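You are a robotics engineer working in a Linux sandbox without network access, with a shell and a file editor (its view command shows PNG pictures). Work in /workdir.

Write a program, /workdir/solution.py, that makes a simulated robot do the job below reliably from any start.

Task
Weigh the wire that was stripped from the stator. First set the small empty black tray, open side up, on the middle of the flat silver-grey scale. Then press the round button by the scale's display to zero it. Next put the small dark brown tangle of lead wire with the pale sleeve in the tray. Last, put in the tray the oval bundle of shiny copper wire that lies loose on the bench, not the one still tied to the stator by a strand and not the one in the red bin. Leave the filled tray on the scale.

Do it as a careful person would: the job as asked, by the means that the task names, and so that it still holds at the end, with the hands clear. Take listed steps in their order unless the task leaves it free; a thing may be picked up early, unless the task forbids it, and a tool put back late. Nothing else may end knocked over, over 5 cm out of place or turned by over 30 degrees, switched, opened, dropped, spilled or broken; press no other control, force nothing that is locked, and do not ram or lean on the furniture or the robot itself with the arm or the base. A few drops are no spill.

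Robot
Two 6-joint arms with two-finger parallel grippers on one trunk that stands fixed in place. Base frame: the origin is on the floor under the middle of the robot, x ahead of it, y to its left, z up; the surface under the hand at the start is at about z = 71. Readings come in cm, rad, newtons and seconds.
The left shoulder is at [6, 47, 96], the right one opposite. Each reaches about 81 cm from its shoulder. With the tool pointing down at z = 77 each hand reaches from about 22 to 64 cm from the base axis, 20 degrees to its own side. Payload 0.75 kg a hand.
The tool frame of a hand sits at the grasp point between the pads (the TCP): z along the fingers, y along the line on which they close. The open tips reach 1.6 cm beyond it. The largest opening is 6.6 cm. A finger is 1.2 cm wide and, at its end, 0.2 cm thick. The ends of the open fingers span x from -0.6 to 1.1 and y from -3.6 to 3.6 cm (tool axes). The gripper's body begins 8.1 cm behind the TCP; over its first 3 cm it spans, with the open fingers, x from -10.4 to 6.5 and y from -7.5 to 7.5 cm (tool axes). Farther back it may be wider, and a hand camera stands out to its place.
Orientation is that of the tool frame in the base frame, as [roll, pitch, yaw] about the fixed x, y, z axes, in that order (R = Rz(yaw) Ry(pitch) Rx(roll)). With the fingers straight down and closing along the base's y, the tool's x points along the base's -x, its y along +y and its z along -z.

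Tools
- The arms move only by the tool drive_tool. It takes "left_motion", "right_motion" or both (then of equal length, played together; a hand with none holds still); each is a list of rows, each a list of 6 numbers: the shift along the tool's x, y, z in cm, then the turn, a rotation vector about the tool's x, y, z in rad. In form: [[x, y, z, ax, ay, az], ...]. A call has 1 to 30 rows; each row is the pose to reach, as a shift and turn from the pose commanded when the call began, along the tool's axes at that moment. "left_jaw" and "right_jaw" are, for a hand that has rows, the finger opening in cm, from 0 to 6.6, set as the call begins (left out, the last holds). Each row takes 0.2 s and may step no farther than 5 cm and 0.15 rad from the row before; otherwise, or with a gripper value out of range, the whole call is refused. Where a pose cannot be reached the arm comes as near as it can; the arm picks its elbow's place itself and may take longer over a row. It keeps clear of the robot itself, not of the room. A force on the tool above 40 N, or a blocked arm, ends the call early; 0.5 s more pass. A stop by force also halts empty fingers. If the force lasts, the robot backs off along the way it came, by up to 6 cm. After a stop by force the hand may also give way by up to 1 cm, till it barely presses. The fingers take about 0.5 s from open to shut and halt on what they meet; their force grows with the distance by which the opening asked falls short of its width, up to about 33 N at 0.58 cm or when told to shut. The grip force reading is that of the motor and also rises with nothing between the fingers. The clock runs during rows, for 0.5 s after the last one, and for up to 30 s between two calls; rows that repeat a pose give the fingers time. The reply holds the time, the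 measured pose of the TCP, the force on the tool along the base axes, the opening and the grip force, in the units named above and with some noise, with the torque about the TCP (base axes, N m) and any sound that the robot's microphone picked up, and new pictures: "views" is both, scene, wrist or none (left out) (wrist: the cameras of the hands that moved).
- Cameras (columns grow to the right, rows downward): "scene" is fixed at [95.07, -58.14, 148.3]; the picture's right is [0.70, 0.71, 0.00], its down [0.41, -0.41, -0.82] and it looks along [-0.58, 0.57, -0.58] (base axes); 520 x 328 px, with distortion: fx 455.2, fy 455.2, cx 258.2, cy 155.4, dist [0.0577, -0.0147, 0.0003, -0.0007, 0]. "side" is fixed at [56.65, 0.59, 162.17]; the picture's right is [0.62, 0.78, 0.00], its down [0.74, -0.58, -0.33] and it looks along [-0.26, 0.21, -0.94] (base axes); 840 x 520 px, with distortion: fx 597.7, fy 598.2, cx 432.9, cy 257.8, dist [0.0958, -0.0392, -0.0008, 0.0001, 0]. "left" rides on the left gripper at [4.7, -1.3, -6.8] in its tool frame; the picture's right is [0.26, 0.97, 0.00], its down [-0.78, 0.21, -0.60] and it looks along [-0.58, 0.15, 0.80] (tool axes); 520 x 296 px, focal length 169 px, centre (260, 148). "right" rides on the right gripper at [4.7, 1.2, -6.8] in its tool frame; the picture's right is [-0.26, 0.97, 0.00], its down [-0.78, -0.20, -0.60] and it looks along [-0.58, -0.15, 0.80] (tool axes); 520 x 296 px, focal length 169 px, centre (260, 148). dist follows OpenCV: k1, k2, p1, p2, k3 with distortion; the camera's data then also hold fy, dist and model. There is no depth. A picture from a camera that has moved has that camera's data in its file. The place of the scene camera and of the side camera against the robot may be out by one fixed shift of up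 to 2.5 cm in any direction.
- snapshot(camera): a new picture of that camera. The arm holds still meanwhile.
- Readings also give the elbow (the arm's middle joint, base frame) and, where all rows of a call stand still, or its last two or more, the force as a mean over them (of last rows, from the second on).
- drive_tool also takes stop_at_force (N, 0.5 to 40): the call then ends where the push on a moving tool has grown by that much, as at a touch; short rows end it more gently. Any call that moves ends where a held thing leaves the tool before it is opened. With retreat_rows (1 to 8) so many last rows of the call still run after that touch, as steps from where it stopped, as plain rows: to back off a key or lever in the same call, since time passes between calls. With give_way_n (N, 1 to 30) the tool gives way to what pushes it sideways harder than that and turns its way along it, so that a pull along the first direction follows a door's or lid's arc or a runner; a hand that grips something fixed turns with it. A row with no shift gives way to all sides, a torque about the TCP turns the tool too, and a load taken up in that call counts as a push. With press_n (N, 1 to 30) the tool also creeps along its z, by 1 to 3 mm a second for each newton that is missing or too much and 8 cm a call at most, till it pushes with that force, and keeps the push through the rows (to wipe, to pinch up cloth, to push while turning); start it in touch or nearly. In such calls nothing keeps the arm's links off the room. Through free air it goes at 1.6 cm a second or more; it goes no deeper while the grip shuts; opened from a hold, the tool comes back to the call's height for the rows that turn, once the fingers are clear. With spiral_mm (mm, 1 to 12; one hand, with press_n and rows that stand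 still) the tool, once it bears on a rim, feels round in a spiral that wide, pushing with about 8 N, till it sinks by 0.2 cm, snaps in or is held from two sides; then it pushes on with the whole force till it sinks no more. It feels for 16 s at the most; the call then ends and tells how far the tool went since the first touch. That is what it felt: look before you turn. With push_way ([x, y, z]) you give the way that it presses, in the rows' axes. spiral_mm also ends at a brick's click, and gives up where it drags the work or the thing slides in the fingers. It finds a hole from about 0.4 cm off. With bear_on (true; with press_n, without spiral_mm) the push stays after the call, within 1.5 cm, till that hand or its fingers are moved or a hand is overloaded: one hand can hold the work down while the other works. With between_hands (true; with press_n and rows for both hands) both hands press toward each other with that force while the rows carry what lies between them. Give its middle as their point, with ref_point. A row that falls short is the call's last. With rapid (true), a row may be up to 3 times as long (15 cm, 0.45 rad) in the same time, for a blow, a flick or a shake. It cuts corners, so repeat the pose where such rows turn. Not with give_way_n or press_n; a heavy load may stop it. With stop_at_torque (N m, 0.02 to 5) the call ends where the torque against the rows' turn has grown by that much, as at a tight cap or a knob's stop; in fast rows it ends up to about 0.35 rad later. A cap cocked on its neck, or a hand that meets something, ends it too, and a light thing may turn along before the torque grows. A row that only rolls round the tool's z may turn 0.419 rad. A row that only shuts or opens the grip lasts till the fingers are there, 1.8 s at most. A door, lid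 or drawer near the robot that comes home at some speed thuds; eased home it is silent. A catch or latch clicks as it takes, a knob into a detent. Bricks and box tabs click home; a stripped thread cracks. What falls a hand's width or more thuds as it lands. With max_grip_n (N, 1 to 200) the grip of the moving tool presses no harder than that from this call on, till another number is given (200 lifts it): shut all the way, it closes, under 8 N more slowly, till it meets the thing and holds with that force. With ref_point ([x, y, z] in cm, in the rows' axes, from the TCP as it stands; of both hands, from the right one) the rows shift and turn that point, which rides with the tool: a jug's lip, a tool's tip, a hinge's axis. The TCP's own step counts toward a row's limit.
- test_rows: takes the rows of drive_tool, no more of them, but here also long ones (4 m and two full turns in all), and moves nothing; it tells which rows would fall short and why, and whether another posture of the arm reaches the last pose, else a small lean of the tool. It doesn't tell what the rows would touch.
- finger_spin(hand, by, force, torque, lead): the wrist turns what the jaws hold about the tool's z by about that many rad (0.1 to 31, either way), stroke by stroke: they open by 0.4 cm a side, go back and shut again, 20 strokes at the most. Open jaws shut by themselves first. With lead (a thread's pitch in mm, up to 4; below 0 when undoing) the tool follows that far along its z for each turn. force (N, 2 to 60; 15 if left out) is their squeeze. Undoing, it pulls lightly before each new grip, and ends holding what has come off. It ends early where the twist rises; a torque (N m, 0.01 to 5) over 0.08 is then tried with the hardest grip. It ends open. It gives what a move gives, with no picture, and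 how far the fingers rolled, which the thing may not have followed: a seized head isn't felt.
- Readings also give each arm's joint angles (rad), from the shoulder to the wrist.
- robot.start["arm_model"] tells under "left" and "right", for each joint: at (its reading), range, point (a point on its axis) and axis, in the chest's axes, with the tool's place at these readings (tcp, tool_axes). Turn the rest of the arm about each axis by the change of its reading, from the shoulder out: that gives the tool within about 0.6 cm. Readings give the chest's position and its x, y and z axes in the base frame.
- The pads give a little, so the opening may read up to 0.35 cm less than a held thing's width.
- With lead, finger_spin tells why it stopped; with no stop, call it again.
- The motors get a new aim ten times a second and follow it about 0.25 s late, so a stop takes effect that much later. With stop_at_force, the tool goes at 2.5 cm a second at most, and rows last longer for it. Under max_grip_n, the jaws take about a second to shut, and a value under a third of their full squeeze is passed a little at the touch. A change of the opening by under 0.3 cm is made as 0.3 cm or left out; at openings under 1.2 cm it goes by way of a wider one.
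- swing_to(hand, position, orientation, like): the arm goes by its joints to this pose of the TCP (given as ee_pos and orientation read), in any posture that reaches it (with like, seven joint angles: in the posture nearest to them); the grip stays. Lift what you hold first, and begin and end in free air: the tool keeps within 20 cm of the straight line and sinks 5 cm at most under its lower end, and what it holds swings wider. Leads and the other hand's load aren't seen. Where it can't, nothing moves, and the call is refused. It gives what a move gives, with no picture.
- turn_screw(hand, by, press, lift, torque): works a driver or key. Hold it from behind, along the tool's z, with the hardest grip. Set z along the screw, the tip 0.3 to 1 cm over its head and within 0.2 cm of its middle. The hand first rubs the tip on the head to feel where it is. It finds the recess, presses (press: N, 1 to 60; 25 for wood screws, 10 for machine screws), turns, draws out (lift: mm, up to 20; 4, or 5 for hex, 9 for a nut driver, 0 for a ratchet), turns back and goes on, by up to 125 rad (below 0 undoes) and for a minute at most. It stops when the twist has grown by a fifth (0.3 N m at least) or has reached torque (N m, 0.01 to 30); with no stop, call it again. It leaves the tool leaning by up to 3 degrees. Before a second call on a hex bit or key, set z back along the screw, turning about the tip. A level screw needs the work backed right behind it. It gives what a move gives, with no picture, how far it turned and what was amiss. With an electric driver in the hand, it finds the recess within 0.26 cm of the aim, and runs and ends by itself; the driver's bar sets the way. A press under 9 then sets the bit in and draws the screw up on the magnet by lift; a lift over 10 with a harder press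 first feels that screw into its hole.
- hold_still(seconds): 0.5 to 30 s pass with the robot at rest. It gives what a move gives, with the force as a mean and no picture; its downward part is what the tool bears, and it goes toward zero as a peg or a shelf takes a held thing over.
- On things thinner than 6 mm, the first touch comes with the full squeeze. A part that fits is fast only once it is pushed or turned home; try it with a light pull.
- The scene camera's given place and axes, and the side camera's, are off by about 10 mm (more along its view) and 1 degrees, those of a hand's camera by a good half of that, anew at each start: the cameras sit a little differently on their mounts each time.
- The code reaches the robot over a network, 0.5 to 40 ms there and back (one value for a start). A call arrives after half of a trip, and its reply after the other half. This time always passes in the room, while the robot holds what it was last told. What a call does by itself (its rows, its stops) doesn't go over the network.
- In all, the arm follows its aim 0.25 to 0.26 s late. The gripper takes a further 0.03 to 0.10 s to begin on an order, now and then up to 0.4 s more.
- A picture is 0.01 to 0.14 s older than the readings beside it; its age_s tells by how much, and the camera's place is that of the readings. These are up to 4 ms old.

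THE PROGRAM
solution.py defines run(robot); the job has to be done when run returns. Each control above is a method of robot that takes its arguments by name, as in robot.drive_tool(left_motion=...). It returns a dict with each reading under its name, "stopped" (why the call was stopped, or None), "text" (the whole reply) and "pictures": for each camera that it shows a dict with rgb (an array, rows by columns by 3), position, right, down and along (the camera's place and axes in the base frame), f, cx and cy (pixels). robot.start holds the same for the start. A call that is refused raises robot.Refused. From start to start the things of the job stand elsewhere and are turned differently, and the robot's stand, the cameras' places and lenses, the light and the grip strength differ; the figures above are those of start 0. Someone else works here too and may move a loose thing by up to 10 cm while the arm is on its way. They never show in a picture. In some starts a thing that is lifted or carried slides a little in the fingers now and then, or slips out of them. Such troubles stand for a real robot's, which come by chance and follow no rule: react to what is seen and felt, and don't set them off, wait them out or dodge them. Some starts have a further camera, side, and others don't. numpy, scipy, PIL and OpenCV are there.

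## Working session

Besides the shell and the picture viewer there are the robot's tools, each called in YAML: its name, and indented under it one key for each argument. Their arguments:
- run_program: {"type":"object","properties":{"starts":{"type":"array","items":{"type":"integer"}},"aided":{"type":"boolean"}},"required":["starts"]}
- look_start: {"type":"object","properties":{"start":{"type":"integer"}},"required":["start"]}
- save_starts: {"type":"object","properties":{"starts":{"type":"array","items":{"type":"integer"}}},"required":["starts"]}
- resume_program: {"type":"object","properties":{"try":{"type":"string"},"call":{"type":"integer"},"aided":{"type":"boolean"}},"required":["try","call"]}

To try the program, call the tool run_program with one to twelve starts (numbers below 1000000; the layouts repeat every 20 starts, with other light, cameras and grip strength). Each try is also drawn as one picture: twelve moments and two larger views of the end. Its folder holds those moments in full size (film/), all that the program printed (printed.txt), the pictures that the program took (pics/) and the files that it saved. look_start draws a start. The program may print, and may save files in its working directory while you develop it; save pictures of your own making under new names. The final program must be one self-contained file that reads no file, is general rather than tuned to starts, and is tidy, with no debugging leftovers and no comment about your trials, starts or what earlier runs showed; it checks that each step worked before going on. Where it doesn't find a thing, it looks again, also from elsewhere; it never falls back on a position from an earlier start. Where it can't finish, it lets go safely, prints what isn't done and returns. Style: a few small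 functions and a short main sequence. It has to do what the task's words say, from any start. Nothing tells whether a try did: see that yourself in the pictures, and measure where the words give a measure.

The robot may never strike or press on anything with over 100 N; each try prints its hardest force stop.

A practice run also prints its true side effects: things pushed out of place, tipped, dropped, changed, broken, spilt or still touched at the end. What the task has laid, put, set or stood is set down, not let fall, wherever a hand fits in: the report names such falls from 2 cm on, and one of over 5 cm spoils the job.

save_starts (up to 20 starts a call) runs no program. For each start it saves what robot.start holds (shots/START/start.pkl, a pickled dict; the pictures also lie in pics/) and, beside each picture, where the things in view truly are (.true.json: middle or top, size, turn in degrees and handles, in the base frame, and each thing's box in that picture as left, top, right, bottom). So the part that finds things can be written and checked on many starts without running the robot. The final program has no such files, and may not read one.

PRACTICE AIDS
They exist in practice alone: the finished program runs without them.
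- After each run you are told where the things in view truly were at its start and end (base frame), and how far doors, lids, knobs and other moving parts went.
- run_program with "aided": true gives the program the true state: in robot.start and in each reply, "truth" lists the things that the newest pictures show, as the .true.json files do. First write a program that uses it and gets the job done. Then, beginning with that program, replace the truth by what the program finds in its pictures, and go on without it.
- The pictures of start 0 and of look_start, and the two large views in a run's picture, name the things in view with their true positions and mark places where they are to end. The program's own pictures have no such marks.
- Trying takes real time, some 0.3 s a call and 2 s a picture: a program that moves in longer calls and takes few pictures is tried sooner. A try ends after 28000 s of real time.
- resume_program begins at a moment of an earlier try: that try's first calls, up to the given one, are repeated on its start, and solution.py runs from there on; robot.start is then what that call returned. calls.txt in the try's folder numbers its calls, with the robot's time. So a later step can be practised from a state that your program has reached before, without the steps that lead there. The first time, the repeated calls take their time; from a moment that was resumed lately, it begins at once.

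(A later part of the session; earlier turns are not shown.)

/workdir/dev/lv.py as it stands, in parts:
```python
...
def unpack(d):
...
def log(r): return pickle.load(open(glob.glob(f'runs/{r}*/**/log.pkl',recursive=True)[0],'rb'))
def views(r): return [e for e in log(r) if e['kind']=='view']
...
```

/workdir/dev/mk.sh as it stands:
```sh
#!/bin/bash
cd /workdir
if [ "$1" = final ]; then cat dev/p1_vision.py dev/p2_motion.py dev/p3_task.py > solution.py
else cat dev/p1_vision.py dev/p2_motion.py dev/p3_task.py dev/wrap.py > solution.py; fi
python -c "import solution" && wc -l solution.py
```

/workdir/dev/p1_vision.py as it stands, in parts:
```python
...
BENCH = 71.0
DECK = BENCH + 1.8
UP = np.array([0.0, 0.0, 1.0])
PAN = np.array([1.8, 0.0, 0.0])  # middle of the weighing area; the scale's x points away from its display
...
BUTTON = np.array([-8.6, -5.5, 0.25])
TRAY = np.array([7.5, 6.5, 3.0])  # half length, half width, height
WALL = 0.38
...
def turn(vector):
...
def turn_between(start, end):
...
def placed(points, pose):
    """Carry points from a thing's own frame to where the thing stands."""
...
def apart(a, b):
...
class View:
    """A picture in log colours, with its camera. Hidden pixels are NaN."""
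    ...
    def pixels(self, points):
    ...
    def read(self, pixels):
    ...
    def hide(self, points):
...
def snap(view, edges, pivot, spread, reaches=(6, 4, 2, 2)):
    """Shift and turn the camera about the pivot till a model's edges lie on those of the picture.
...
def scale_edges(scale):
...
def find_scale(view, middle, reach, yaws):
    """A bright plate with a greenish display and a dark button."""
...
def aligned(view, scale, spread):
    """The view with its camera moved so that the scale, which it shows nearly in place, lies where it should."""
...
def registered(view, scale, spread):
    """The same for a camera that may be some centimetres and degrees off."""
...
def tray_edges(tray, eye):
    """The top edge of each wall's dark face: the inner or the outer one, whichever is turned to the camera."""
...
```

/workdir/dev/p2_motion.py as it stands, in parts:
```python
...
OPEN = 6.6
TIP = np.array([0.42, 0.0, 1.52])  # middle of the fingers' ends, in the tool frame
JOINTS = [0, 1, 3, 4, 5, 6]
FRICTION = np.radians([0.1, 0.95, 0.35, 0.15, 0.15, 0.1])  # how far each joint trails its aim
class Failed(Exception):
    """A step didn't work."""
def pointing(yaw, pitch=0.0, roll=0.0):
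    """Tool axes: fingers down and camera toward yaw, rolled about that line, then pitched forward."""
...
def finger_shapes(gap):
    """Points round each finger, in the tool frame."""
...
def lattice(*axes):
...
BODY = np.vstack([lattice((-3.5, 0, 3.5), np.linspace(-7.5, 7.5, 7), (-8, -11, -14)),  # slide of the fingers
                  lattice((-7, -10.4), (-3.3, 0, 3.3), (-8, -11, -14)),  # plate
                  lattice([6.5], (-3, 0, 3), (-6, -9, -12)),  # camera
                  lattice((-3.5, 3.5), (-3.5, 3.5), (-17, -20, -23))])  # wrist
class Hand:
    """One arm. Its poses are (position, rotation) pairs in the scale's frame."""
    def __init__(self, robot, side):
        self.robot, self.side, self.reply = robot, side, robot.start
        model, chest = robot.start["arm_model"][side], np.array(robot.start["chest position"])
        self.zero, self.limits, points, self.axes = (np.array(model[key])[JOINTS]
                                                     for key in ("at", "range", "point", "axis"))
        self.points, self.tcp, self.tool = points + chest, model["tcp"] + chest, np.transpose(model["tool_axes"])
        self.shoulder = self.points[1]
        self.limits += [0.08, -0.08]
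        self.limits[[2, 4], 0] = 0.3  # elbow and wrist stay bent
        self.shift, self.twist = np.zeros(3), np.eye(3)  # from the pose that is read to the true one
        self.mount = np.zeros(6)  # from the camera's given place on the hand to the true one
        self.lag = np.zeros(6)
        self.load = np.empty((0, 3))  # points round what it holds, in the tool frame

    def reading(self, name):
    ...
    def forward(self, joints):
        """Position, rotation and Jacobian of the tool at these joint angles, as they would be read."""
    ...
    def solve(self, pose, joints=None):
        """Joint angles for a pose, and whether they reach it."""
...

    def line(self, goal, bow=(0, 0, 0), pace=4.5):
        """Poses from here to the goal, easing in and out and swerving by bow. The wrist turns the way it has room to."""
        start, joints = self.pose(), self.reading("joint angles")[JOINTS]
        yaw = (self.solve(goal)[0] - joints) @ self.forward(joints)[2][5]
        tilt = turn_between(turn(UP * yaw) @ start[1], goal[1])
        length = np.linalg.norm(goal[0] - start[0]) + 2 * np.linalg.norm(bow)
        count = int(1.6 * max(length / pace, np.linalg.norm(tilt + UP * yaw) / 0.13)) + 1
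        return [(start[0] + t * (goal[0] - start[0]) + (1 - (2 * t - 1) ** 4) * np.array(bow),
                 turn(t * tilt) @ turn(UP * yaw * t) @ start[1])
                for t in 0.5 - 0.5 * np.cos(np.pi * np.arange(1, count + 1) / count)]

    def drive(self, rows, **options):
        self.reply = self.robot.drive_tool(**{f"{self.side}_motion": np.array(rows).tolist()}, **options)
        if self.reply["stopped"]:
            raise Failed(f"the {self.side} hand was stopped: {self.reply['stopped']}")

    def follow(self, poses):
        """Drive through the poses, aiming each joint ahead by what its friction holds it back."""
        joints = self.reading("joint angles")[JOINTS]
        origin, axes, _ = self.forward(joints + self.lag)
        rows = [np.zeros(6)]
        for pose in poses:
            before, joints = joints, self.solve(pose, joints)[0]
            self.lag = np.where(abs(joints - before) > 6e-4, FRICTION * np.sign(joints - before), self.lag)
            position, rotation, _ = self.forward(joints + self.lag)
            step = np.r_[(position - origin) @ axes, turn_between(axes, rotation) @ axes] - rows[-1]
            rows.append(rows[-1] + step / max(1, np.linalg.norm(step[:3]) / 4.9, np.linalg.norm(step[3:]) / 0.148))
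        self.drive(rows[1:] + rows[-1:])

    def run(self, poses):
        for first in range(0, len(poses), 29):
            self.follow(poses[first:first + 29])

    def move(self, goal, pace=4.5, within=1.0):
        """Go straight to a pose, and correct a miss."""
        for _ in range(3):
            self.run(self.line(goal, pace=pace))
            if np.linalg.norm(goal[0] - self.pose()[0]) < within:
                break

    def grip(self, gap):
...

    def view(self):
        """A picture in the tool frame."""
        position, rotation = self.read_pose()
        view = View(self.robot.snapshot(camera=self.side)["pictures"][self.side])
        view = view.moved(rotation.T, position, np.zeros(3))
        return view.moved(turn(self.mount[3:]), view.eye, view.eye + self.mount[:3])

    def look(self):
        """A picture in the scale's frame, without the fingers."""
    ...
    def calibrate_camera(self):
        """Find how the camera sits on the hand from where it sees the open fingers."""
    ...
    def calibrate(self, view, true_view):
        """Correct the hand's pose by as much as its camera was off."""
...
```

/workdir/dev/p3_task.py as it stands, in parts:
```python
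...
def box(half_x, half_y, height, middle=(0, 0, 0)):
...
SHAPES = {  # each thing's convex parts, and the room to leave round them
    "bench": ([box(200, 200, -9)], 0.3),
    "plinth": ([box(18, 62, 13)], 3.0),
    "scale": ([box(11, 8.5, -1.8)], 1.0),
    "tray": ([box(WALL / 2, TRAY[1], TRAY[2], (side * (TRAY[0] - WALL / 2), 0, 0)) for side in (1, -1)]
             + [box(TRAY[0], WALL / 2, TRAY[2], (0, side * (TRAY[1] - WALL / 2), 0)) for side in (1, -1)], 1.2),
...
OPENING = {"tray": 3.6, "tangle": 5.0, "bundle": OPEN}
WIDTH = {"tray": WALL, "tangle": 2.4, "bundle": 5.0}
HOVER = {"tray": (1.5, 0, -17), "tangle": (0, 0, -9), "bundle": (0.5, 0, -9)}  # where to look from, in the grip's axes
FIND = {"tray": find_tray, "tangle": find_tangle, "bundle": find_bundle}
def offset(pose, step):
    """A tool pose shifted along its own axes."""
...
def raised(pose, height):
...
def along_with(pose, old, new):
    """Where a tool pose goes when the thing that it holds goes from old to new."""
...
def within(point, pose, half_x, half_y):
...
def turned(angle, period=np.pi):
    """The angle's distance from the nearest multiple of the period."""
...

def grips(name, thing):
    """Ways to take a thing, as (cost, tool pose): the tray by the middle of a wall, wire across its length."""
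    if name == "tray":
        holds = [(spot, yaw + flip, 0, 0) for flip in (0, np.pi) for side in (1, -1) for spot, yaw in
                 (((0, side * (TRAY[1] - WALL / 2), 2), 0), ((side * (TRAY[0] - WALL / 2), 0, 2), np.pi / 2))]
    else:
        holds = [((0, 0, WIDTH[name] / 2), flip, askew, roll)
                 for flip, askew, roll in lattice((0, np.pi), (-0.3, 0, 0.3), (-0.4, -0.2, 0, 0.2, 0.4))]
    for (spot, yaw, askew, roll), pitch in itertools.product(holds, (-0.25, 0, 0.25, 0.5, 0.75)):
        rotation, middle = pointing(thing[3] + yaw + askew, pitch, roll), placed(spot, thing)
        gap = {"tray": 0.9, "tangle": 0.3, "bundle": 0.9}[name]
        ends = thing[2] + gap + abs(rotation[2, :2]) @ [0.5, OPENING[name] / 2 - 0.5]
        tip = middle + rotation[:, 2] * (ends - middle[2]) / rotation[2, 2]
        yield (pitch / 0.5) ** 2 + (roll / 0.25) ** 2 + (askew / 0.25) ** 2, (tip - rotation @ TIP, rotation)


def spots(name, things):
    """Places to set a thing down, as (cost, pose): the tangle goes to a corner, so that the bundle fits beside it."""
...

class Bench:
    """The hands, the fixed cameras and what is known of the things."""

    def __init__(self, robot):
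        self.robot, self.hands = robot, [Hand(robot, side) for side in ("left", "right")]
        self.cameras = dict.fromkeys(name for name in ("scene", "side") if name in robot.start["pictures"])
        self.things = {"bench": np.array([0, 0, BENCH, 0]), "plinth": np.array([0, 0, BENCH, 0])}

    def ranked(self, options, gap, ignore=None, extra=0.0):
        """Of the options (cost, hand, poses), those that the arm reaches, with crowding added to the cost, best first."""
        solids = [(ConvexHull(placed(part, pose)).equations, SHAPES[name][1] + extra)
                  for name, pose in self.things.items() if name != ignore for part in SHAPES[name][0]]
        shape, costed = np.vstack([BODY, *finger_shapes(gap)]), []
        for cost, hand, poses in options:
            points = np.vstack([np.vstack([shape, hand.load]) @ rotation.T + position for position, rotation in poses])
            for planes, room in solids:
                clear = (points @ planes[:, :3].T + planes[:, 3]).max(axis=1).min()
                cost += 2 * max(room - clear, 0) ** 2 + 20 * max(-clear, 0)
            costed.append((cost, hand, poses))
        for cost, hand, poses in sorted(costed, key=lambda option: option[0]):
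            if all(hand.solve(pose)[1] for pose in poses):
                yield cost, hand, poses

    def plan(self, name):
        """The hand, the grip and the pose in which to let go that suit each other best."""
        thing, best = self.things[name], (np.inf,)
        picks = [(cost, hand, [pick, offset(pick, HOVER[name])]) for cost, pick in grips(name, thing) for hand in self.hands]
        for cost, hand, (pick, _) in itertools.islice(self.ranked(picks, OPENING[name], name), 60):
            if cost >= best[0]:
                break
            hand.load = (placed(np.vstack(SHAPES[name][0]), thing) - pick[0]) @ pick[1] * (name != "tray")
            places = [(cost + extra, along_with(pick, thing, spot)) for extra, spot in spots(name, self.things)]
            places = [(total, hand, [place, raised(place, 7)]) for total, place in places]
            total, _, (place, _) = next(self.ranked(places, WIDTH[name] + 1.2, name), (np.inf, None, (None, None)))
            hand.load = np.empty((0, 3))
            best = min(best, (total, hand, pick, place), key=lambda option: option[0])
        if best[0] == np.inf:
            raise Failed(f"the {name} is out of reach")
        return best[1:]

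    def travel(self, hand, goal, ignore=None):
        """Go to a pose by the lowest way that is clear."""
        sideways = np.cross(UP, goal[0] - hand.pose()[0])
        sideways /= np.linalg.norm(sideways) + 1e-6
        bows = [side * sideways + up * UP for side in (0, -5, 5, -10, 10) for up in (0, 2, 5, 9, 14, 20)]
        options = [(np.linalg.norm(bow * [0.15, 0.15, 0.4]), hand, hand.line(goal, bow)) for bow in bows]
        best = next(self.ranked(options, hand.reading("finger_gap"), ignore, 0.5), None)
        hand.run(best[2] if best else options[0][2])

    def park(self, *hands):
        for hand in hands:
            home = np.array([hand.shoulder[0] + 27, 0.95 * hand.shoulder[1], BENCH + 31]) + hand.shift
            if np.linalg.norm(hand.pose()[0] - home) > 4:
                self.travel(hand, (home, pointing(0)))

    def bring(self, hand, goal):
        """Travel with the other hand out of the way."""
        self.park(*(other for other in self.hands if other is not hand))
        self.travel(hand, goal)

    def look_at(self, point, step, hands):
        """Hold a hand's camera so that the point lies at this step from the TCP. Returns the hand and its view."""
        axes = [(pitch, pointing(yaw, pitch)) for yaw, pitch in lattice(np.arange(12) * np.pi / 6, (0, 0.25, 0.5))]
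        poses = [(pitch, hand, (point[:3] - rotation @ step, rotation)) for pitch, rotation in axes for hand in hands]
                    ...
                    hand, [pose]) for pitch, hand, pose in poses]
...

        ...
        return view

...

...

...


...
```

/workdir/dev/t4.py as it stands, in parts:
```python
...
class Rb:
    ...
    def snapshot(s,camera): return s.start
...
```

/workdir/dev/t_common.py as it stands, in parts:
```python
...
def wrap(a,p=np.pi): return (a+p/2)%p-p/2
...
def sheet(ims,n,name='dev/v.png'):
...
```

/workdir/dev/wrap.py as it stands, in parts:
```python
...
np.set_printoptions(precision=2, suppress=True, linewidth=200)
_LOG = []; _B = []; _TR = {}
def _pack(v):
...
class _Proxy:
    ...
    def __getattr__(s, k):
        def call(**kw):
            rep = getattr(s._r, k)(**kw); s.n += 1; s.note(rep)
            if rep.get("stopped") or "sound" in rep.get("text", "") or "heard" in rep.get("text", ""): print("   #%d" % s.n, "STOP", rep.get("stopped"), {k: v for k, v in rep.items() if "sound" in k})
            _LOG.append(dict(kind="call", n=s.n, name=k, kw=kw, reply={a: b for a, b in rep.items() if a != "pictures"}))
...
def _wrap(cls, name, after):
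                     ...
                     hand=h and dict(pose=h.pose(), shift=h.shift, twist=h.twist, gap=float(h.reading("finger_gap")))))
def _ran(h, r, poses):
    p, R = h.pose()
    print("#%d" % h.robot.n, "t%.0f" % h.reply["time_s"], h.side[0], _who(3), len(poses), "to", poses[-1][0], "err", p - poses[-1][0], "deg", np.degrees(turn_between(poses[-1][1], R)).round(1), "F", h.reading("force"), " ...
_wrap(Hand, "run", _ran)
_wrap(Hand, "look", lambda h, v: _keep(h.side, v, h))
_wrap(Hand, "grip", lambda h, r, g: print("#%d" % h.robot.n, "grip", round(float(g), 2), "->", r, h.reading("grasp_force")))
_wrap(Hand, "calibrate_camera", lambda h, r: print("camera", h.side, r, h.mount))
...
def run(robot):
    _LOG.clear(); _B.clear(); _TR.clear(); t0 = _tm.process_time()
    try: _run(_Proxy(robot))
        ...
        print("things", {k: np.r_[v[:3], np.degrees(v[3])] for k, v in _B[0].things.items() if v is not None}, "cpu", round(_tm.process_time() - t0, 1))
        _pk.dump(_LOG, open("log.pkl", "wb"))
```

View /workdir/dev/v.png

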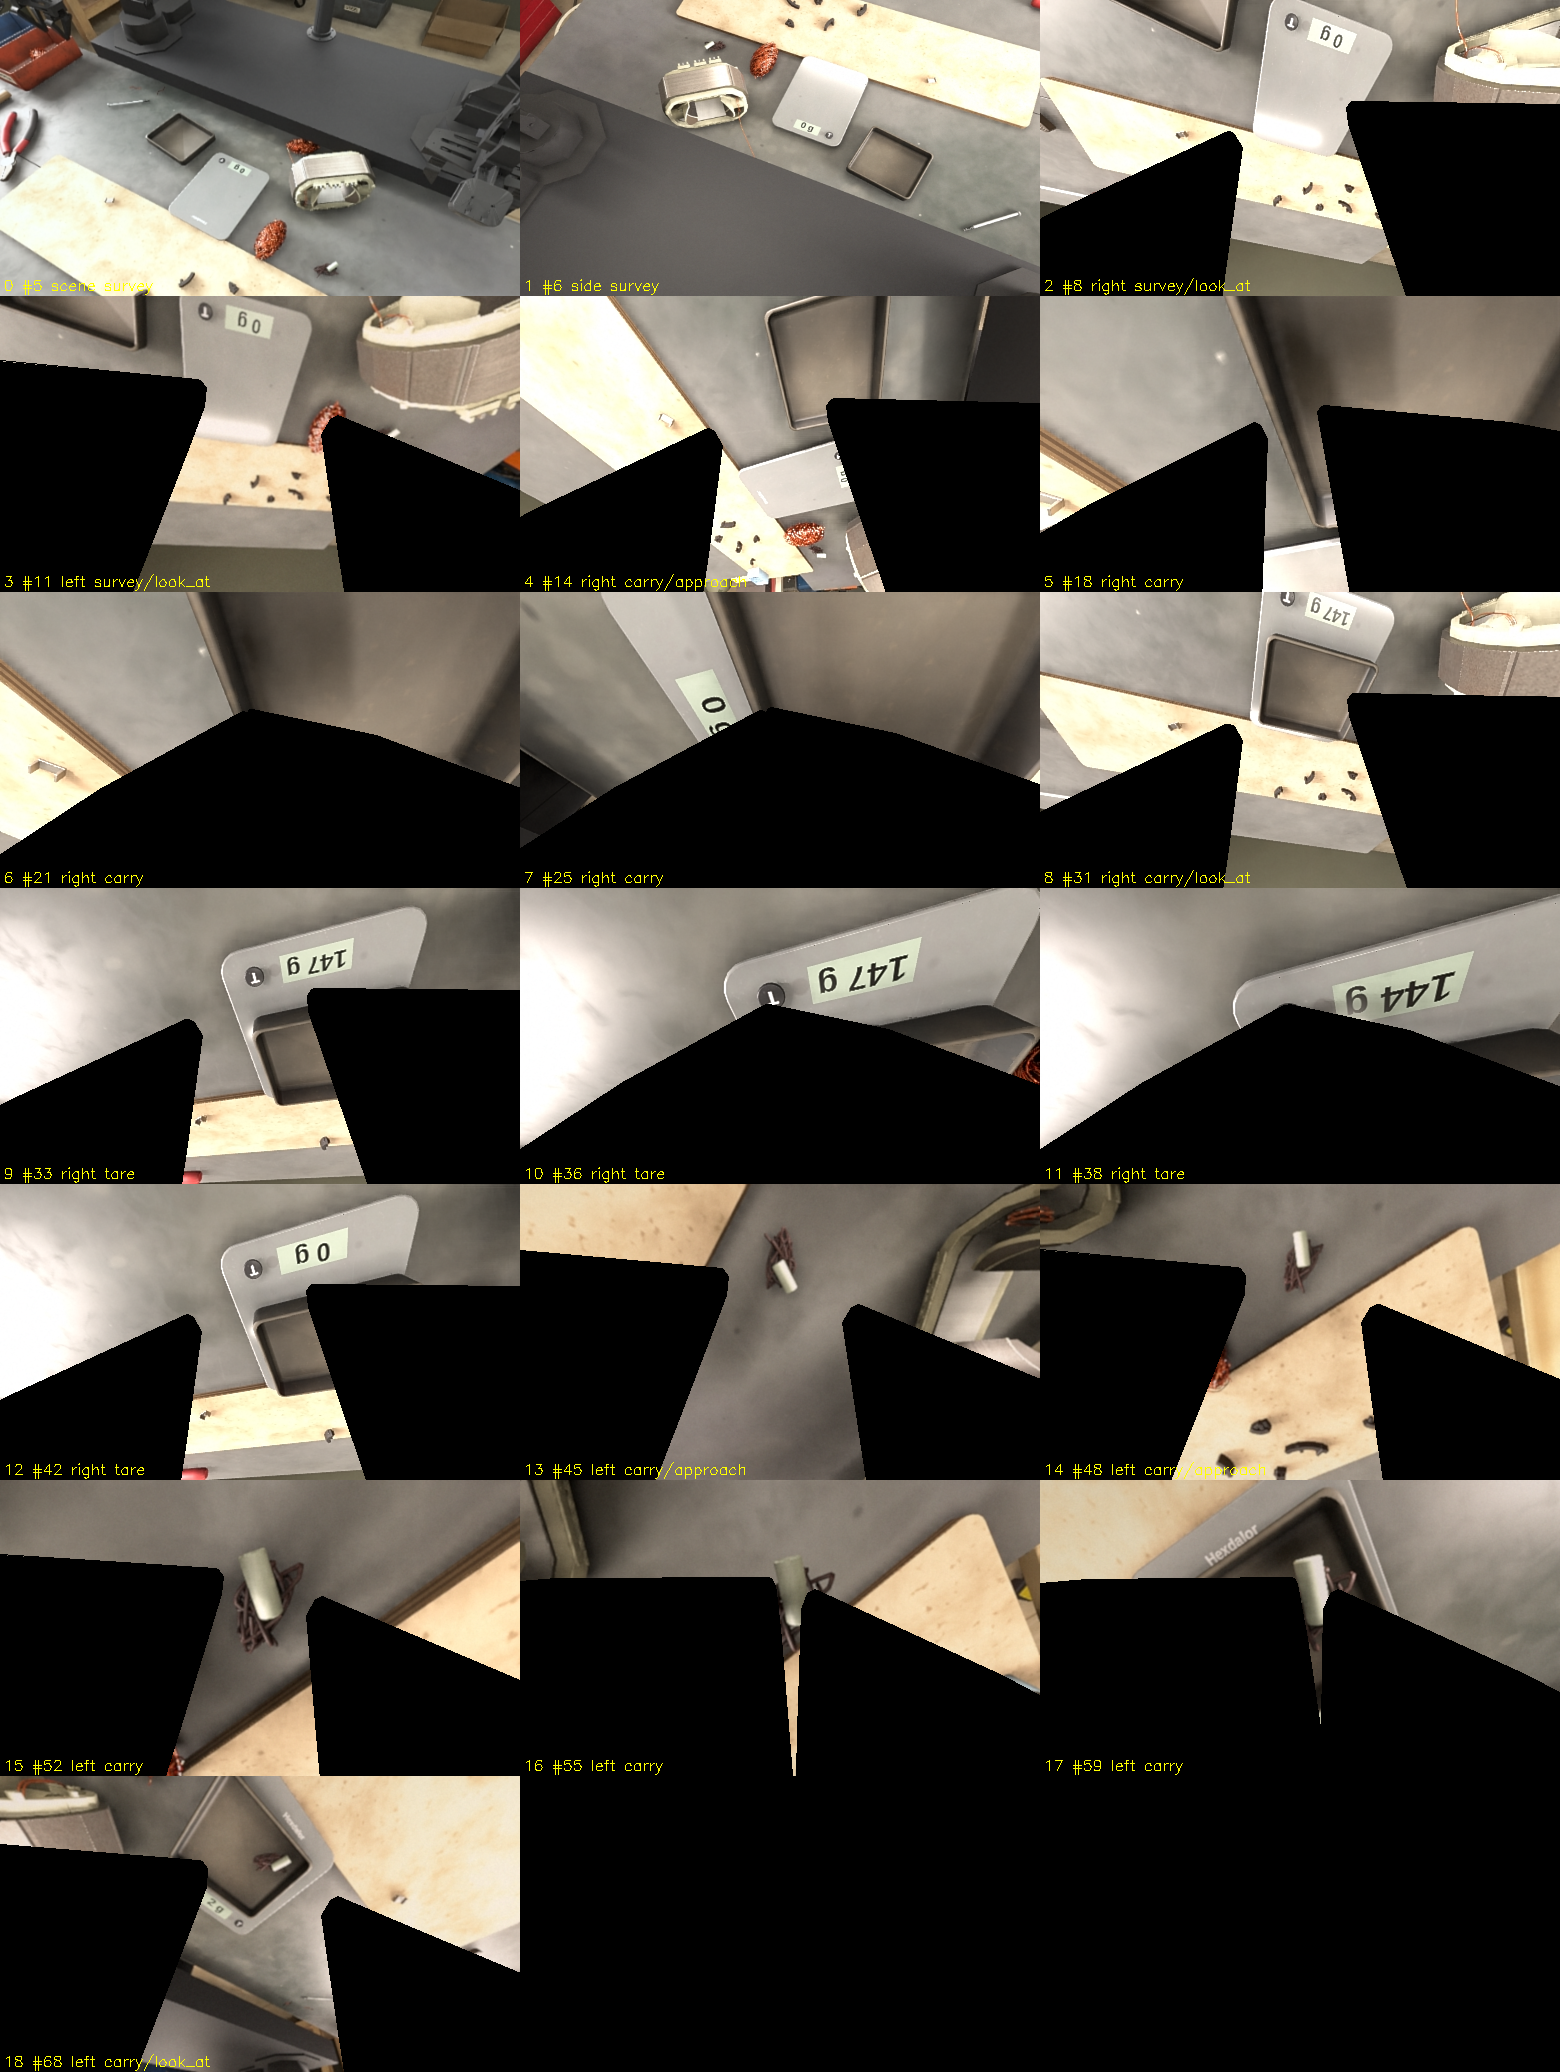

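```bash
cd /workdir; cat > dev/drift.py <<'EOF'
from lv import *
exec(open('dev/p2_motion.py').read()); exec(open('dev/p3_task.py').read())
for r in sys.argv[1:]:
  L=log(r)
  for e in L:
    if e['kind']=='call' and ('sound' in e['reply']['text'] or 'heard' in e['reply']['text']): print(e['n'],[l for l in e['reply']['text'].split('\n') if 'sound' in l or 'heard' in l],[k for k in e['reply'] if 'left' not in k and 'right' not in k])
    if e['kind']!='view' or not e['hand']: continue
    v=unpack(e['view']); th=e['things']; p,R=e['hand']['pose']
    if th.get('tray') is not None: v.hide(placed(box(*TRAY)*[1.04,1.04,1.1],th['tray']))
    c,sh=snap(v,scale_edges(th['scale']),p,[1,1,1,.05,.05,.05],(20,14,8,6,4,2,2))
    print(e['n'],e['tag'],e['who'],'p',p,'x',R[:,0],'shift',c[:3]+e['hand']['shift'],'twist',np.degrees(turn_between(np.eye(3),turn(c[3:])@e['hand']['twist'])),'share',round(sh,2))
EOF
python dev/drift.py 007_start7
```

```text
8 right survey/look_at p [36.41  0.67 93.81] x [-0.87 -0.5   0.01] shift [ 0.73  0.47 -0.28] twist [-0.92 -1.53  1.15] share 0.94
11 left survey/look_at p [35.46  3.91 93.67] x [-1.   -0.    0.01] shift [0.85 0.75 0.29] twist [ 3.35  0.72 -3.49] share 0.95
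14 right carry/approach p [ 37.7  -18.65  89.85] x [-0.15 -0.99  0.02] shift [0.28 1.44 0.17] twist [-3.47 -2.23  2.05] share 0.94
18 right carry p [ 38.01 -16.9   73.49] x [-0.17 -0.99 -0.  ] shift [0.86 0.61 0.13] twist [-0.68 -2.27  0.89] share 0.17
21 right carry p [ 37.94 -17.16  76.69] x [-0.17 -0.99  0.01] shift [ 0.73  0.51 -0.28] twist [-1.01 -1.52  1.17] share 0.0
25 right carry p [36.88  3.27 76.74] x [ 0.01  1.   -0.01] shift [ 0.72  0.75 -0.08] twist [ 0.11 -2.64  1.19] share 1.0
31 right carry/look_at p [39.11  1.1  93.18] x [-0.87 -0.49 -0.  ] shift [ 0.35  0.35 -0.14] twist [-0.57 -4.13  1.19] share 0.7
33 right tare p [33.17 -1.76 82.29] x [-1. -0.  0.] shift [ 0.61  0.67 -0.36] twist [-1.2  -1.83  2.54] share 0.99
36 right tare p [33.49 -1.74 76.73] x [-1.  0. -0.] shift [ 0.73  0.7  -0.36] twist [-1.32  0.1   2.94] share 0.96
37 ['heard: click'] ['stopped', 'text', 'time_s', 'chest position', 'chest axes', 'heard', 'truth']
38 right tare p [33.26 -1.67 74.46] x [-1.  0. -0.] shift [ 0.62  0.64 -0.43] twist [-0.6   0.45  2.9 ] share 0.98
42 right tare p [33.24 -1.57 82.92] x [-1.    0.01  0.  ] shift [ 0.8   0.66 -0.34] twist [-1.11 -0.58  2.42] share 1.0
45 left carry/approach p [45.59 36.99 81.26] x [ 0.37 -0.9   0.24] shift [0.84 0.82 0.29] twist [ 3.18  0.69 -3.45] share 0.0
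48 left carry/approach p [48.5  33.27 81.39] x [-0.65  0.72  0.25] shift [0.84 0.82 0.29] twist [ 3.18  0.69 -3.45] share 0.0
52 left carry p [46.94 34.18 72.93] x [-0.52  0.82  0.24] shift [0.84 0.82 0.29] twist [ 3.18  0.69 -3.45] share 0.0
55 left carry p [46.66 34.41 79.03] x [-0.51  0.82  0.26] shift [0.84 0.82 0.29] twist [ 3.18  0.69 -3.45] share 0.0
59 left carry p [45.62  1.21 79.32] x [ 0.69 -0.68  0.25] shift [0.41 1.12 0.01] twist [ 1.94 -0.88 -3.24] share 0.64
68 left carry/look_at p [47.46  6.2  92.82] x [ 0.87  0.5  -0.  ] shift [ 0.67 -2.11 -0.09] twist [ 2.66  1.24 -3.93] share 0.51
```

```bash
cd /workdir; cat > dev/ov.py <<'EOF'
from lv import *
exec(open('dev/p2_motion.py').read()); exec(open('dev/p3_task.py').read())
def draw(v,rgb,th,z=2):
    im=cv2.resize(rgb,None,fx=z,fy=z,interpolation=cv2.INTER_CUBIC)
    def dots(X,c):
        X=X[(X-v.eye)@v.axes[2]>1]
        for u in (v.pixels(X)+.5)*z-.5:
            if abs(u).max()<5000: cv2.circle(im,tuple(np.rint(u).astype(int)),1,c,-1)
    if 'scale' in th: dots(scale_edges(th['scale'])[0],(0,255,0))
    if th.get('tray') is not None: dots(tray_edges(th['tray'],v.eye)[0],(0,255,255))
    for n in('tangle','bundle','stator'):
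        if th.get(n) is not None: dots(placed(SHAPES[n][0][0],th[n]),(255,0,255))
    return im
if __name__=='__main__':
    V=views(sys.argv[1]); ims=[]
    for k in map(int,sys.argv[2:]):
        e=V[k]; ims.append(cv2.resize(draw(unpack(e['view']),e['view']['rgb'],e['things']),(780,444),interpolation=cv2.INTER_AREA))
    sheet(ims,2)
EOF
python dev/ov.py 007_start7 18 8 17 7
```

```text
(no output)
```

View /workdir/dev/v.png

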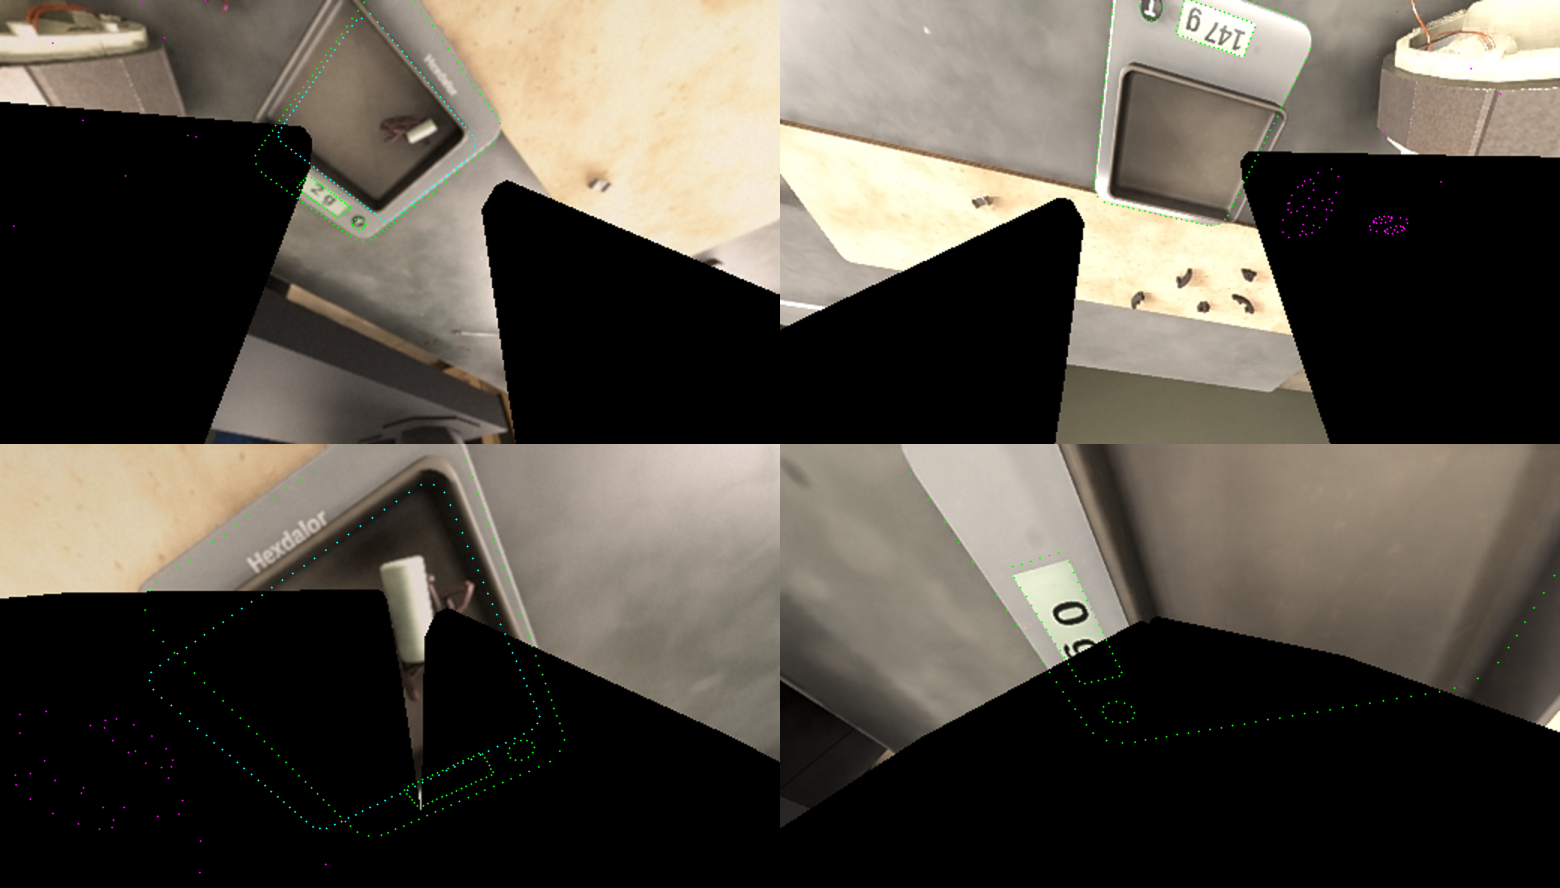

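```bash
cd /workdir; python - <<'EOF'
s=open('dev/p2_motion.py').read()
a=s.index('    def line(self'); b=s.index('    def view(self')
s=s[:a]+'''    def line(self, goal, bow=(0, 0, 0), pace=4.5):
        """Poses on the way to the goal, easing in and out and swerving by bow. The wrist turns where it has room."""
        position, rotation, jacobian = self.forward(self.joints)
        position, rotation = position + self.shift, self.twist @ rotation
        yaw = jacobian[5] @ (self.solve(goal)[0] - self.joints)
        tilt = turn_between(turn(UP * yaw) @ rotation, goal[1])
        length = np.linalg.norm(goal[0] - position) + 2 * np.linalg.norm(bow)
        count = int(1.6 * max(length / pace, np.linalg.norm(tilt + UP * yaw) / 0.13)) + 1
        return [(position + t * (goal[0] - position) + (1 - (2 * t - 1) ** 4) * np.array(bow),
                 turn(t * tilt) @ turn(UP * yaw * t) @ rotation)
                for t in 0.5 - 0.5 * np.cos(np.pi * np.arange(1, count + 1) / count)]

    def drive(self, rows, **options):
        self.reply = self.robot.drive_tool(**{f"{self.side}_motion": np.array(rows).tolist()}, **options)
        if self.reply["stopped"]:
            self.joints, self.lag = self.reading("joint angles")[JOINTS], np.zeros(6)
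            raise Failed(f"the {self.side} hand was stopped: {self.reply['stopped']}")

    def follow(self, poses, touching=False):
        """Drive through the poses, aiming each joint ahead by what its friction holds it back."""
        for first in range(0, len(poses), 29):
            origin, axes, _ = self.forward(self.joints + self.lag)
            rows = [np.zeros(6)]
            for pose in poses[first:first + 29]:
                before, self.joints = self.joints, self.solve(pose, self.joints)[0]
                self.lag = np.where(abs(self.joints - before) > 6e-4, FRICTION * np.sign(self.joints - before), self.lag)
                position, rotation, _ = self.forward(self.joints + self.lag)
                step = np.r_[(position - origin) @ axes, turn_between(axes, rotation) @ axes] - rows[-1]
                rows.append(rows[-1] + step / max(1, np.linalg.norm(step[:3]) / 4.9, np.linalg.norm(step[3:]) / 0.148))
            self.drive(rows[1:] + rows[-1:])
        if not touching:  # in free air, the next move makes up for what this one missed
            self.joints = self.reading("joint angles")[JOINTS]

    def move(self, goal, within=1.0):
        """Go straight to a pose in free air, and correct a miss."""
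        for _ in range(3):
            if np.linalg.norm(goal[0] - self.pose()[0]) > within:
                self.follow(self.line(goal, pace=2))

    def touch(self, goal):
        """Go gently to a pose at which the hand may bear on something."""
        self.follow(self.line(goal, pace=1), touching=True)

    def grip(self, gap):
        self.drive(np.zeros((5, 6)), **{f"{self.side}_jaw": float(min(gap, OPEN))})

'''+s[b:]
s=s.replace("        self.lag = np.zeros(6)\n","        self.joints, self.lag = self.reading(\"joint angles\")[JOINTS], np.zeros(6)  # what it was last aimed at\n")
s=s.replace("        self.load = np.empty((0, 3))  # points round what it holds, in the tool frame\n","")
open('dev/p2_motion.py','w').write(s)

s=open('dev/p3_task.py').read()
a=s.index('class Bench')
s=s[:a]+'''class Bench:
    """The hands, the fixed cameras and what is known of the things."""

    def __init__(self, robot):
        self.robot, self.hands = robot, [Hand(robot, side) for side in ("left", "right")]
        self.cameras = {}  # a calibrated view for each fixed camera
        self.things = {"bench": np.array([0, 0, BENCH, 0]), "plinth": np.array([0, 0, BENCH, 0])}

    def ranked(self, options, shape, ignore=None, extra=0.0):
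        """Those options (cost, hand, poses) that the arm reaches, best first. It costs to bring the shape near things."""
        solids = [(ConvexHull(placed(part, pose)).equations, SHAPES[name][1] + extra)
                  for name, pose in self.things.items() if name != ignore for part in SHAPES[name][0]]
        costed = []
        for cost, hand, poses in options:
            points = np.vstack([shape @ rotation.T + position for position, rotation in poses])
            for planes, room in solids:
                clear = (points @ planes[:, :3].T + planes[:, 3]).max(axis=1).min()
                cost += 2 * max(room - clear, 0) ** 2 + 20 * max(-clear, 0)
            costed.append((cost, hand, poses))
        for cost, hand, poses in sorted(costed, key=lambda option: option[0]):
            if all(hand.solve(pose)[1] for pose in poses):
                yield cost, hand, poses

    def best(self, options, shape):
        """The hand and the poses of the best option. The less the hand has to go and turn, the better."""
        for _, hand, poses in self.ranked([(cost + effort(hand, poses[0]), hand, poses) for cost, hand, poses in options], shape):
            return hand, poses
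        raise Failed("a place is out of reach")

    def plan(self, name):
        """The hand, the grip and the pose for letting go that suit each other best."""
        thing, best = self.things[name], (np.inf,)
        picks = [(cost + effort(hand, pick), hand, [pick, offset(pick, HOVER[name])])
                 for cost, pick in grips(name, thing) for hand in self.hands]
        for cost, hand, (pick, _) in itertools.islice(self.ranked(picks, hand_shape(OPENING[name]), name), 60):
            if cost >= best[0]:
                break
            places = [(cost + extra, along_with(pick, thing, spot)) for extra, spot in spots(name, self.things)]
            places = [(total, hand, [place, raised(place, 5)]) for total, place in places]
            shape = hand_shape(WIDTH[name] + 1.2, () if name == "tray" else load(name, thing, pick))
            for total, _, (place, _) in itertools.islice(self.ranked(places, shape, name), 1):
                best = min(best, (total, hand, pick, place), key=lambda option: option[0])
        if best[0] == np.inf:
            raise Failed(f"the {name} is out of reach")
        return best[1:]

    def travel(self, hand, goal, held=()):
        """Go to a pose by the lowest way that is clear."""
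        sideways = np.cross(UP, goal[0] - hand.pose()[0])
        sideways /= np.linalg.norm(sideways) + 1e-6
        bows = [side * sideways + up * UP for side in (0, -5, 5, -10, 10) for up in (0, 2, 5, 9, 14, 20)]
        options = [(np.linalg.norm(bow * [0.15, 0.15, 0.4]), hand, hand.line(goal, bow)) for bow in bows]
        ways = self.ranked(options, hand_shape(hand.reading("finger_gap"), held), extra=0.4)
        hand.follow(next(ways, options[0])[2])

    def park(self, *hands):
        for hand in hands:
            home = np.array([hand.shoulder[0] + 27, 0.95 * hand.shoulder[1], BENCH + 31]) + hand.shift
            if np.linalg.norm(hand.pose()[0] - home) > 4:
                self.travel(hand, (home, pointing(0)))

    def look_from(self, hand, pose):
        """Bring a hand to a pose, with the other one out of its way, and take a picture."""
        self.park(*(other for other in self.hands if other is not hand))
        self.travel(hand, pose)
        if hand.reading("finger_gap") < OPEN - 0.5:
            hand.grip(OPEN)
        return hand.look()

    def look_at(self, point, hands=None):
        """A hand and its picture of the place round a point."""
        axes = [(4 * pitch, pointing(yaw, pitch)) for yaw, pitch in lattice(np.arange(12) * np.pi / 6, (0, 0.25, 0.5))]
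        hand, (pose,) = self.best([(cost, hand, [offset((point[:3], rotation), (7, 0, -23))])
                                   for cost, rotation in axes for hand in hands or self.hands], hand_shape(OPEN))
        return hand, self.look_from(hand, pose)

    def picture(self, camera):
        view = View(self.robot.snapshot(camera=camera)["pictures"][camera])
        if camera in self.cameras:
            view.eye, view.axes = self.cameras[camera].eye, self.cameras[camera].axes
        return view

    def support(self, name, place):
        """The height of what a thing at this place lies on."""
        if name != "tray" and "tray" in self.things and within(place, self.things["tray"], *TRAY[:2]):
            return self.things["tray"][2] + WALL
        return DECK if within(place, self.things["scale"], 11, 8.5) else BENCH

    def find(self, name, view, middle, reach):
        height = self.support(name, middle) if reach < 20 else BENCH
        pose = FIND[name](view, np.array([*middle[:2], height]), reach)
        if pose is not None and self.support(name, pose) != height:
            pose = FIND[name](view, np.array([*pose[:2], self.support(name, pose)]), 4)
        return pose

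    def sightings(self, name):
        """Where a thing may be: as it was last seen, as the fixed cameras see it now, then as the hands do."""
        last = self.things.get(name)
        yield last
        self.things.pop(name, None)
        self.park(*self.hands)
        for camera in self.cameras:
            yield self.find(name, self.picture(camera), self.things["scale"], 45)
        middles = lattice((33, 49), np.arange(-30, 60, 20), [BENCH])
        for middle in sorted(middles, key=lambda middle: apart(middle, self.things["scale"] if last is None else last)):
            self.things.pop(name, None)
            yield self.find(name, self.look_at(middle)[1], middle, 18)


# ---------------------------------------------------------------- the job

def survey(bench):
    """Find the scale, calibrate every camera against it and find the other things."""
    for hand in bench.hands:
        hand.camera_known = hand.calibrate_camera()
    bench.park(*bench.hands)
    views = {camera: bench.picture(camera) for camera in ("scene", "side") if camera in bench.robot.start["pictures"]}
    for view in views.values():
        scale = find_scale(view, (45, 5), 25, np.arange(0, 360, 5))
        if scale is not None:
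            break
    else:
        raise Failed("the scale wasn't found")
    bench.things["scale"] = scale
    for camera, view in views.items():
        view = registered(view, scale, [2, 2, 2, 0.015, 0.015, 0.05])
        if view:
            bench.cameras[camera] = view
    for hand in bench.hands[::-1]:
        if not hand.camera_known:
            hand.calibrate_camera()
        _, view = bench.look_at(scale, [hand])
        true_view = registered(view, scale, [2, 2, 2, 0.06, 0.06, 0.05])
        if true_view is None:
            raise Failed("the scale wasn't found")
        hand.calibrate(view, true_view)
    bench.things["plinth"][:2] = bench.hands[0].shift[:2]
    for name in FIND:
        for view in bench.cameras.values():
            pose = bench.find(name, view, scale, 45)
            if pose is not None:
                bench.things[name] = pose
                break
    bench.things["stator"] = np.array([*placed((-12.7, 22.6, -1.8), scale), scale[3] + np.radians(-53)])
    bench.look_at(bench.things["stator"][:3] + 12 * UP)


def approach(bench, name):
    """Hover over a thing till it is seen where it was expected. Returns the plan for it."""
    for pose in bench.sightings(name):
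        for _ in range(4):
            if pose is None:
                break
            expected = bench.things[name] = pose
            hand, pick, place = bench.plan(name)
            pose = bench.find(name, bench.look_from(hand, offset(pick, HOVER[name])), expected, 10)
            if pose is not None:
                pose[3] = expected[3] + turned(pose[3] - expected[3])
                if apart(pose, expected) < 2 and abs(pose[3] - expected[3]) < 0.4:
                    bench.things[name] = pose
                    return hand, along_with(pick, expected, pose), place
    raise Failed(f"the {name} wasn't found")


def set_down(bench, hand, pose, height, held):
    above = raised(pose, height - pose[0][2])
    bench.travel(hand, above, held)
    hand.move(above, within=0.3)
    hand.look()
    hand.touch(raised(pose, -0.1))


def carry(bench, name):
    """Take a thing and set it down at its place. If that is hindered, it goes back to where it lay."""
    hand, pick, place = approach(bench, name)
    thing = bench.things[name]
    held, height = load(name, thing, pick), pick[0][2] - thing[2] + DECK + (2.2 if name == "tray" else 4.7)
    hand.grip(OPENING[name])
    hand.move(offset(pick, (0, 0, -5)), within=0.4)
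    try:
        hand.touch(pick)
        hand.grip(0)
        if not 0.3 * WIDTH[name] < hand.reading("finger_gap") < WIDTH[name] + 1.5:
            raise Failed(f"the grip missed the {name}")
        del bench.things[name]
        try:
            hand.move(raised(pick, height - pick[0][2]))
            set_down(bench, hand, place, height, held)
        except Failed:
            if hand.reading("finger_gap") > 0.3 * WIDTH[name]:
                set_down(bench, hand, pick, height, held)
            raise
    finally:
        position, rotation = hand.pose()
        rotation = rotation @ pick[1].T
        x, y, _ = rotation @ (thing[:3] - pick[0]) + position
        bench.things[name] = np.array([x, y, bench.support(name, np.array([x, y, 0])), thing[3] + np.arctan2(rotation[1, 0], rotation[0, 0])])
        hand.grip(max(hand.reading("finger_gap") + 1.2, 2))
        hand.move(raised(hand.pose(), 7), within=2)


def settled(bench, name):
    """Whether the tray stands on the middle of the scale, with this thing in it."""
    pan = placed(PAN, bench.things["scale"])
    _, view = bench.look_at(pan)
    tray = bench.find("tray", view, pan, 10)
    if tray is not None:
        bench.things["tray"] = tray
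    if name == "tray":
        return tray is not None and apart(tray, pan) < 1.5 and abs(turned(tray[3] - bench.things["scale"][3], np.pi / 2)) < 0.2
    pose = bench.find(name, view, bench.things["tray"], 6)
    if pose is not None:
        bench.things[name] = pose
    return within(bench.things[name], bench.things["tray"], *TRAY[:2])


def put(bench, name):
    for _ in range(4):
        try:
            carry(bench, name)
        except Failed as trouble:
            print(trouble)
        if settled(bench, name):
            return
    raise Failed(f"the {name} didn't get to its place")


def tare(bench):
    scale = bench.things["scale"]
    button = placed(BUTTON, scale)
    axes = [((pitch / 0.25) ** 2 + yaw ** 2, pointing(scale[3] + yaw, pitch)) for yaw, pitch in lattice(np.arange(-3, 4) * 0.3, (0, 0.25, 0.5))]
    poses = [(cost, (button - rotation @ TIP, rotation)) for cost, rotation in axes]
    hand, (press, hover) = bench.best([(cost, hand, [pose, offset(pose, (0, 0, -8))]) for cost, pose in poses for hand in bench.hands], hand_shape(0))
    view = bench.look_from(hand, hover)
    view.hide(placed(box(*TRAY) * [1.04, 1.04, 1.1], bench.things["tray"]))
    true_view = aligned(view, scale, [0.7, 0.7, 0.7, 0.02, 0.02, 0.02])
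    if true_view:
        hand.calibrate(view, true_view)
    hand.grip(0)
    hand.move(raised(press, 2), within=0.25)
    hand.touch(raised(press, -0.9))
    hand.move(hover)
    hand.grip(OPEN)
    hand.look()


def run(robot):
    bench = Bench(robot)
    try:
        survey(bench)
        put(bench, "tray")
        tare(bench)
        put(bench, "tangle")
        put(bench, "bundle")
    except (Failed, robot.Refused) as trouble:
        print("Not done:", trouble)
    bench.park(*bench.hands)
'''
s=s.replace('''def grips(name''','''def hand_shape(gap, held=()):
    return np.vstack([BODY, *finger_shapes(gap), *held])


def load(name, thing, pick):
    """Points round a thing, in the frame of the tool that takes it."""
    return (placed(np.vstack(SHAPES[name][0]), thing) - pick[0]) @ pick[1]


def effort(hand, pose):
    position, rotation = hand.pose()
    return apart(position, pose[0]) / 50 + np.linalg.norm(turn_between(rotation, pose[1])) / 4


def grips(name''')
open('dev/p3_task.py','w').write(s)

s=open('dev/wrap.py').read()
s=s.replace("def _ran(h, r, poses):","def _ran(h, r, poses, touching=False):").replace('_wrap(Hand, "run", _ran)','_wrap(Hand, "follow", _ran)')
s=s.replace('"->", r, h.reading','"->", h.reading("finger_gap"), h.reading')
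s=s.replace('''if rep.get("stopped") or "sound" in rep.get("text", "") or "heard" in rep.get("text", ""): print("   #%d" % s.n, "STOP", rep.get("stopped"), {k: v for k, v in rep.items() if "sound" in k})''','''if rep.get("stopped") or rep.get("heard"): print("   #%d" % s.n, "STOP", rep.get("stopped"), "HEARD", rep.get("heard"))''')
# keep the tool's reply short: details go to a file
s=s.replace("_LOG = []; _B = []; _TR = {}","_LOG = []; _B = []; _TR = {}; _OUT = []; _print = print\ndef print(*a):\n    t = ' '.join(map(str, a)); _OUT.append(t)\n    if _sys._getframe(1).f_code.co_name[0] not in '_<' and not t.startswith(('   ', 'things')): _print(t)")
s=s.replace("_LOG.clear(); _B.clear();","_LOG.clear(); _OUT.clear(); _B.clear();")
s=s.replace('''        _pk.dump(_LOG''','''        open("out.txt", "w").write("\\n".join(_OUT) + "\\n")\n        _pk.dump(_LOG''')
open('dev/wrap.py','w').write(s)
EOF
python dev/dry.py | cut -c1-200; dev/mk.sh
```

```text
860 solution.pyTraceback (most recent call last):
  File "/workdir/dev/dry.py", line 9, in <module>
    s,T=load(i); b=Bench(Rb(s)); b.things.update(T); out=[]
        ~~~~^^^
TypeError: load() missing 2 required positional arguments: 'thing' and 'pick'
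```

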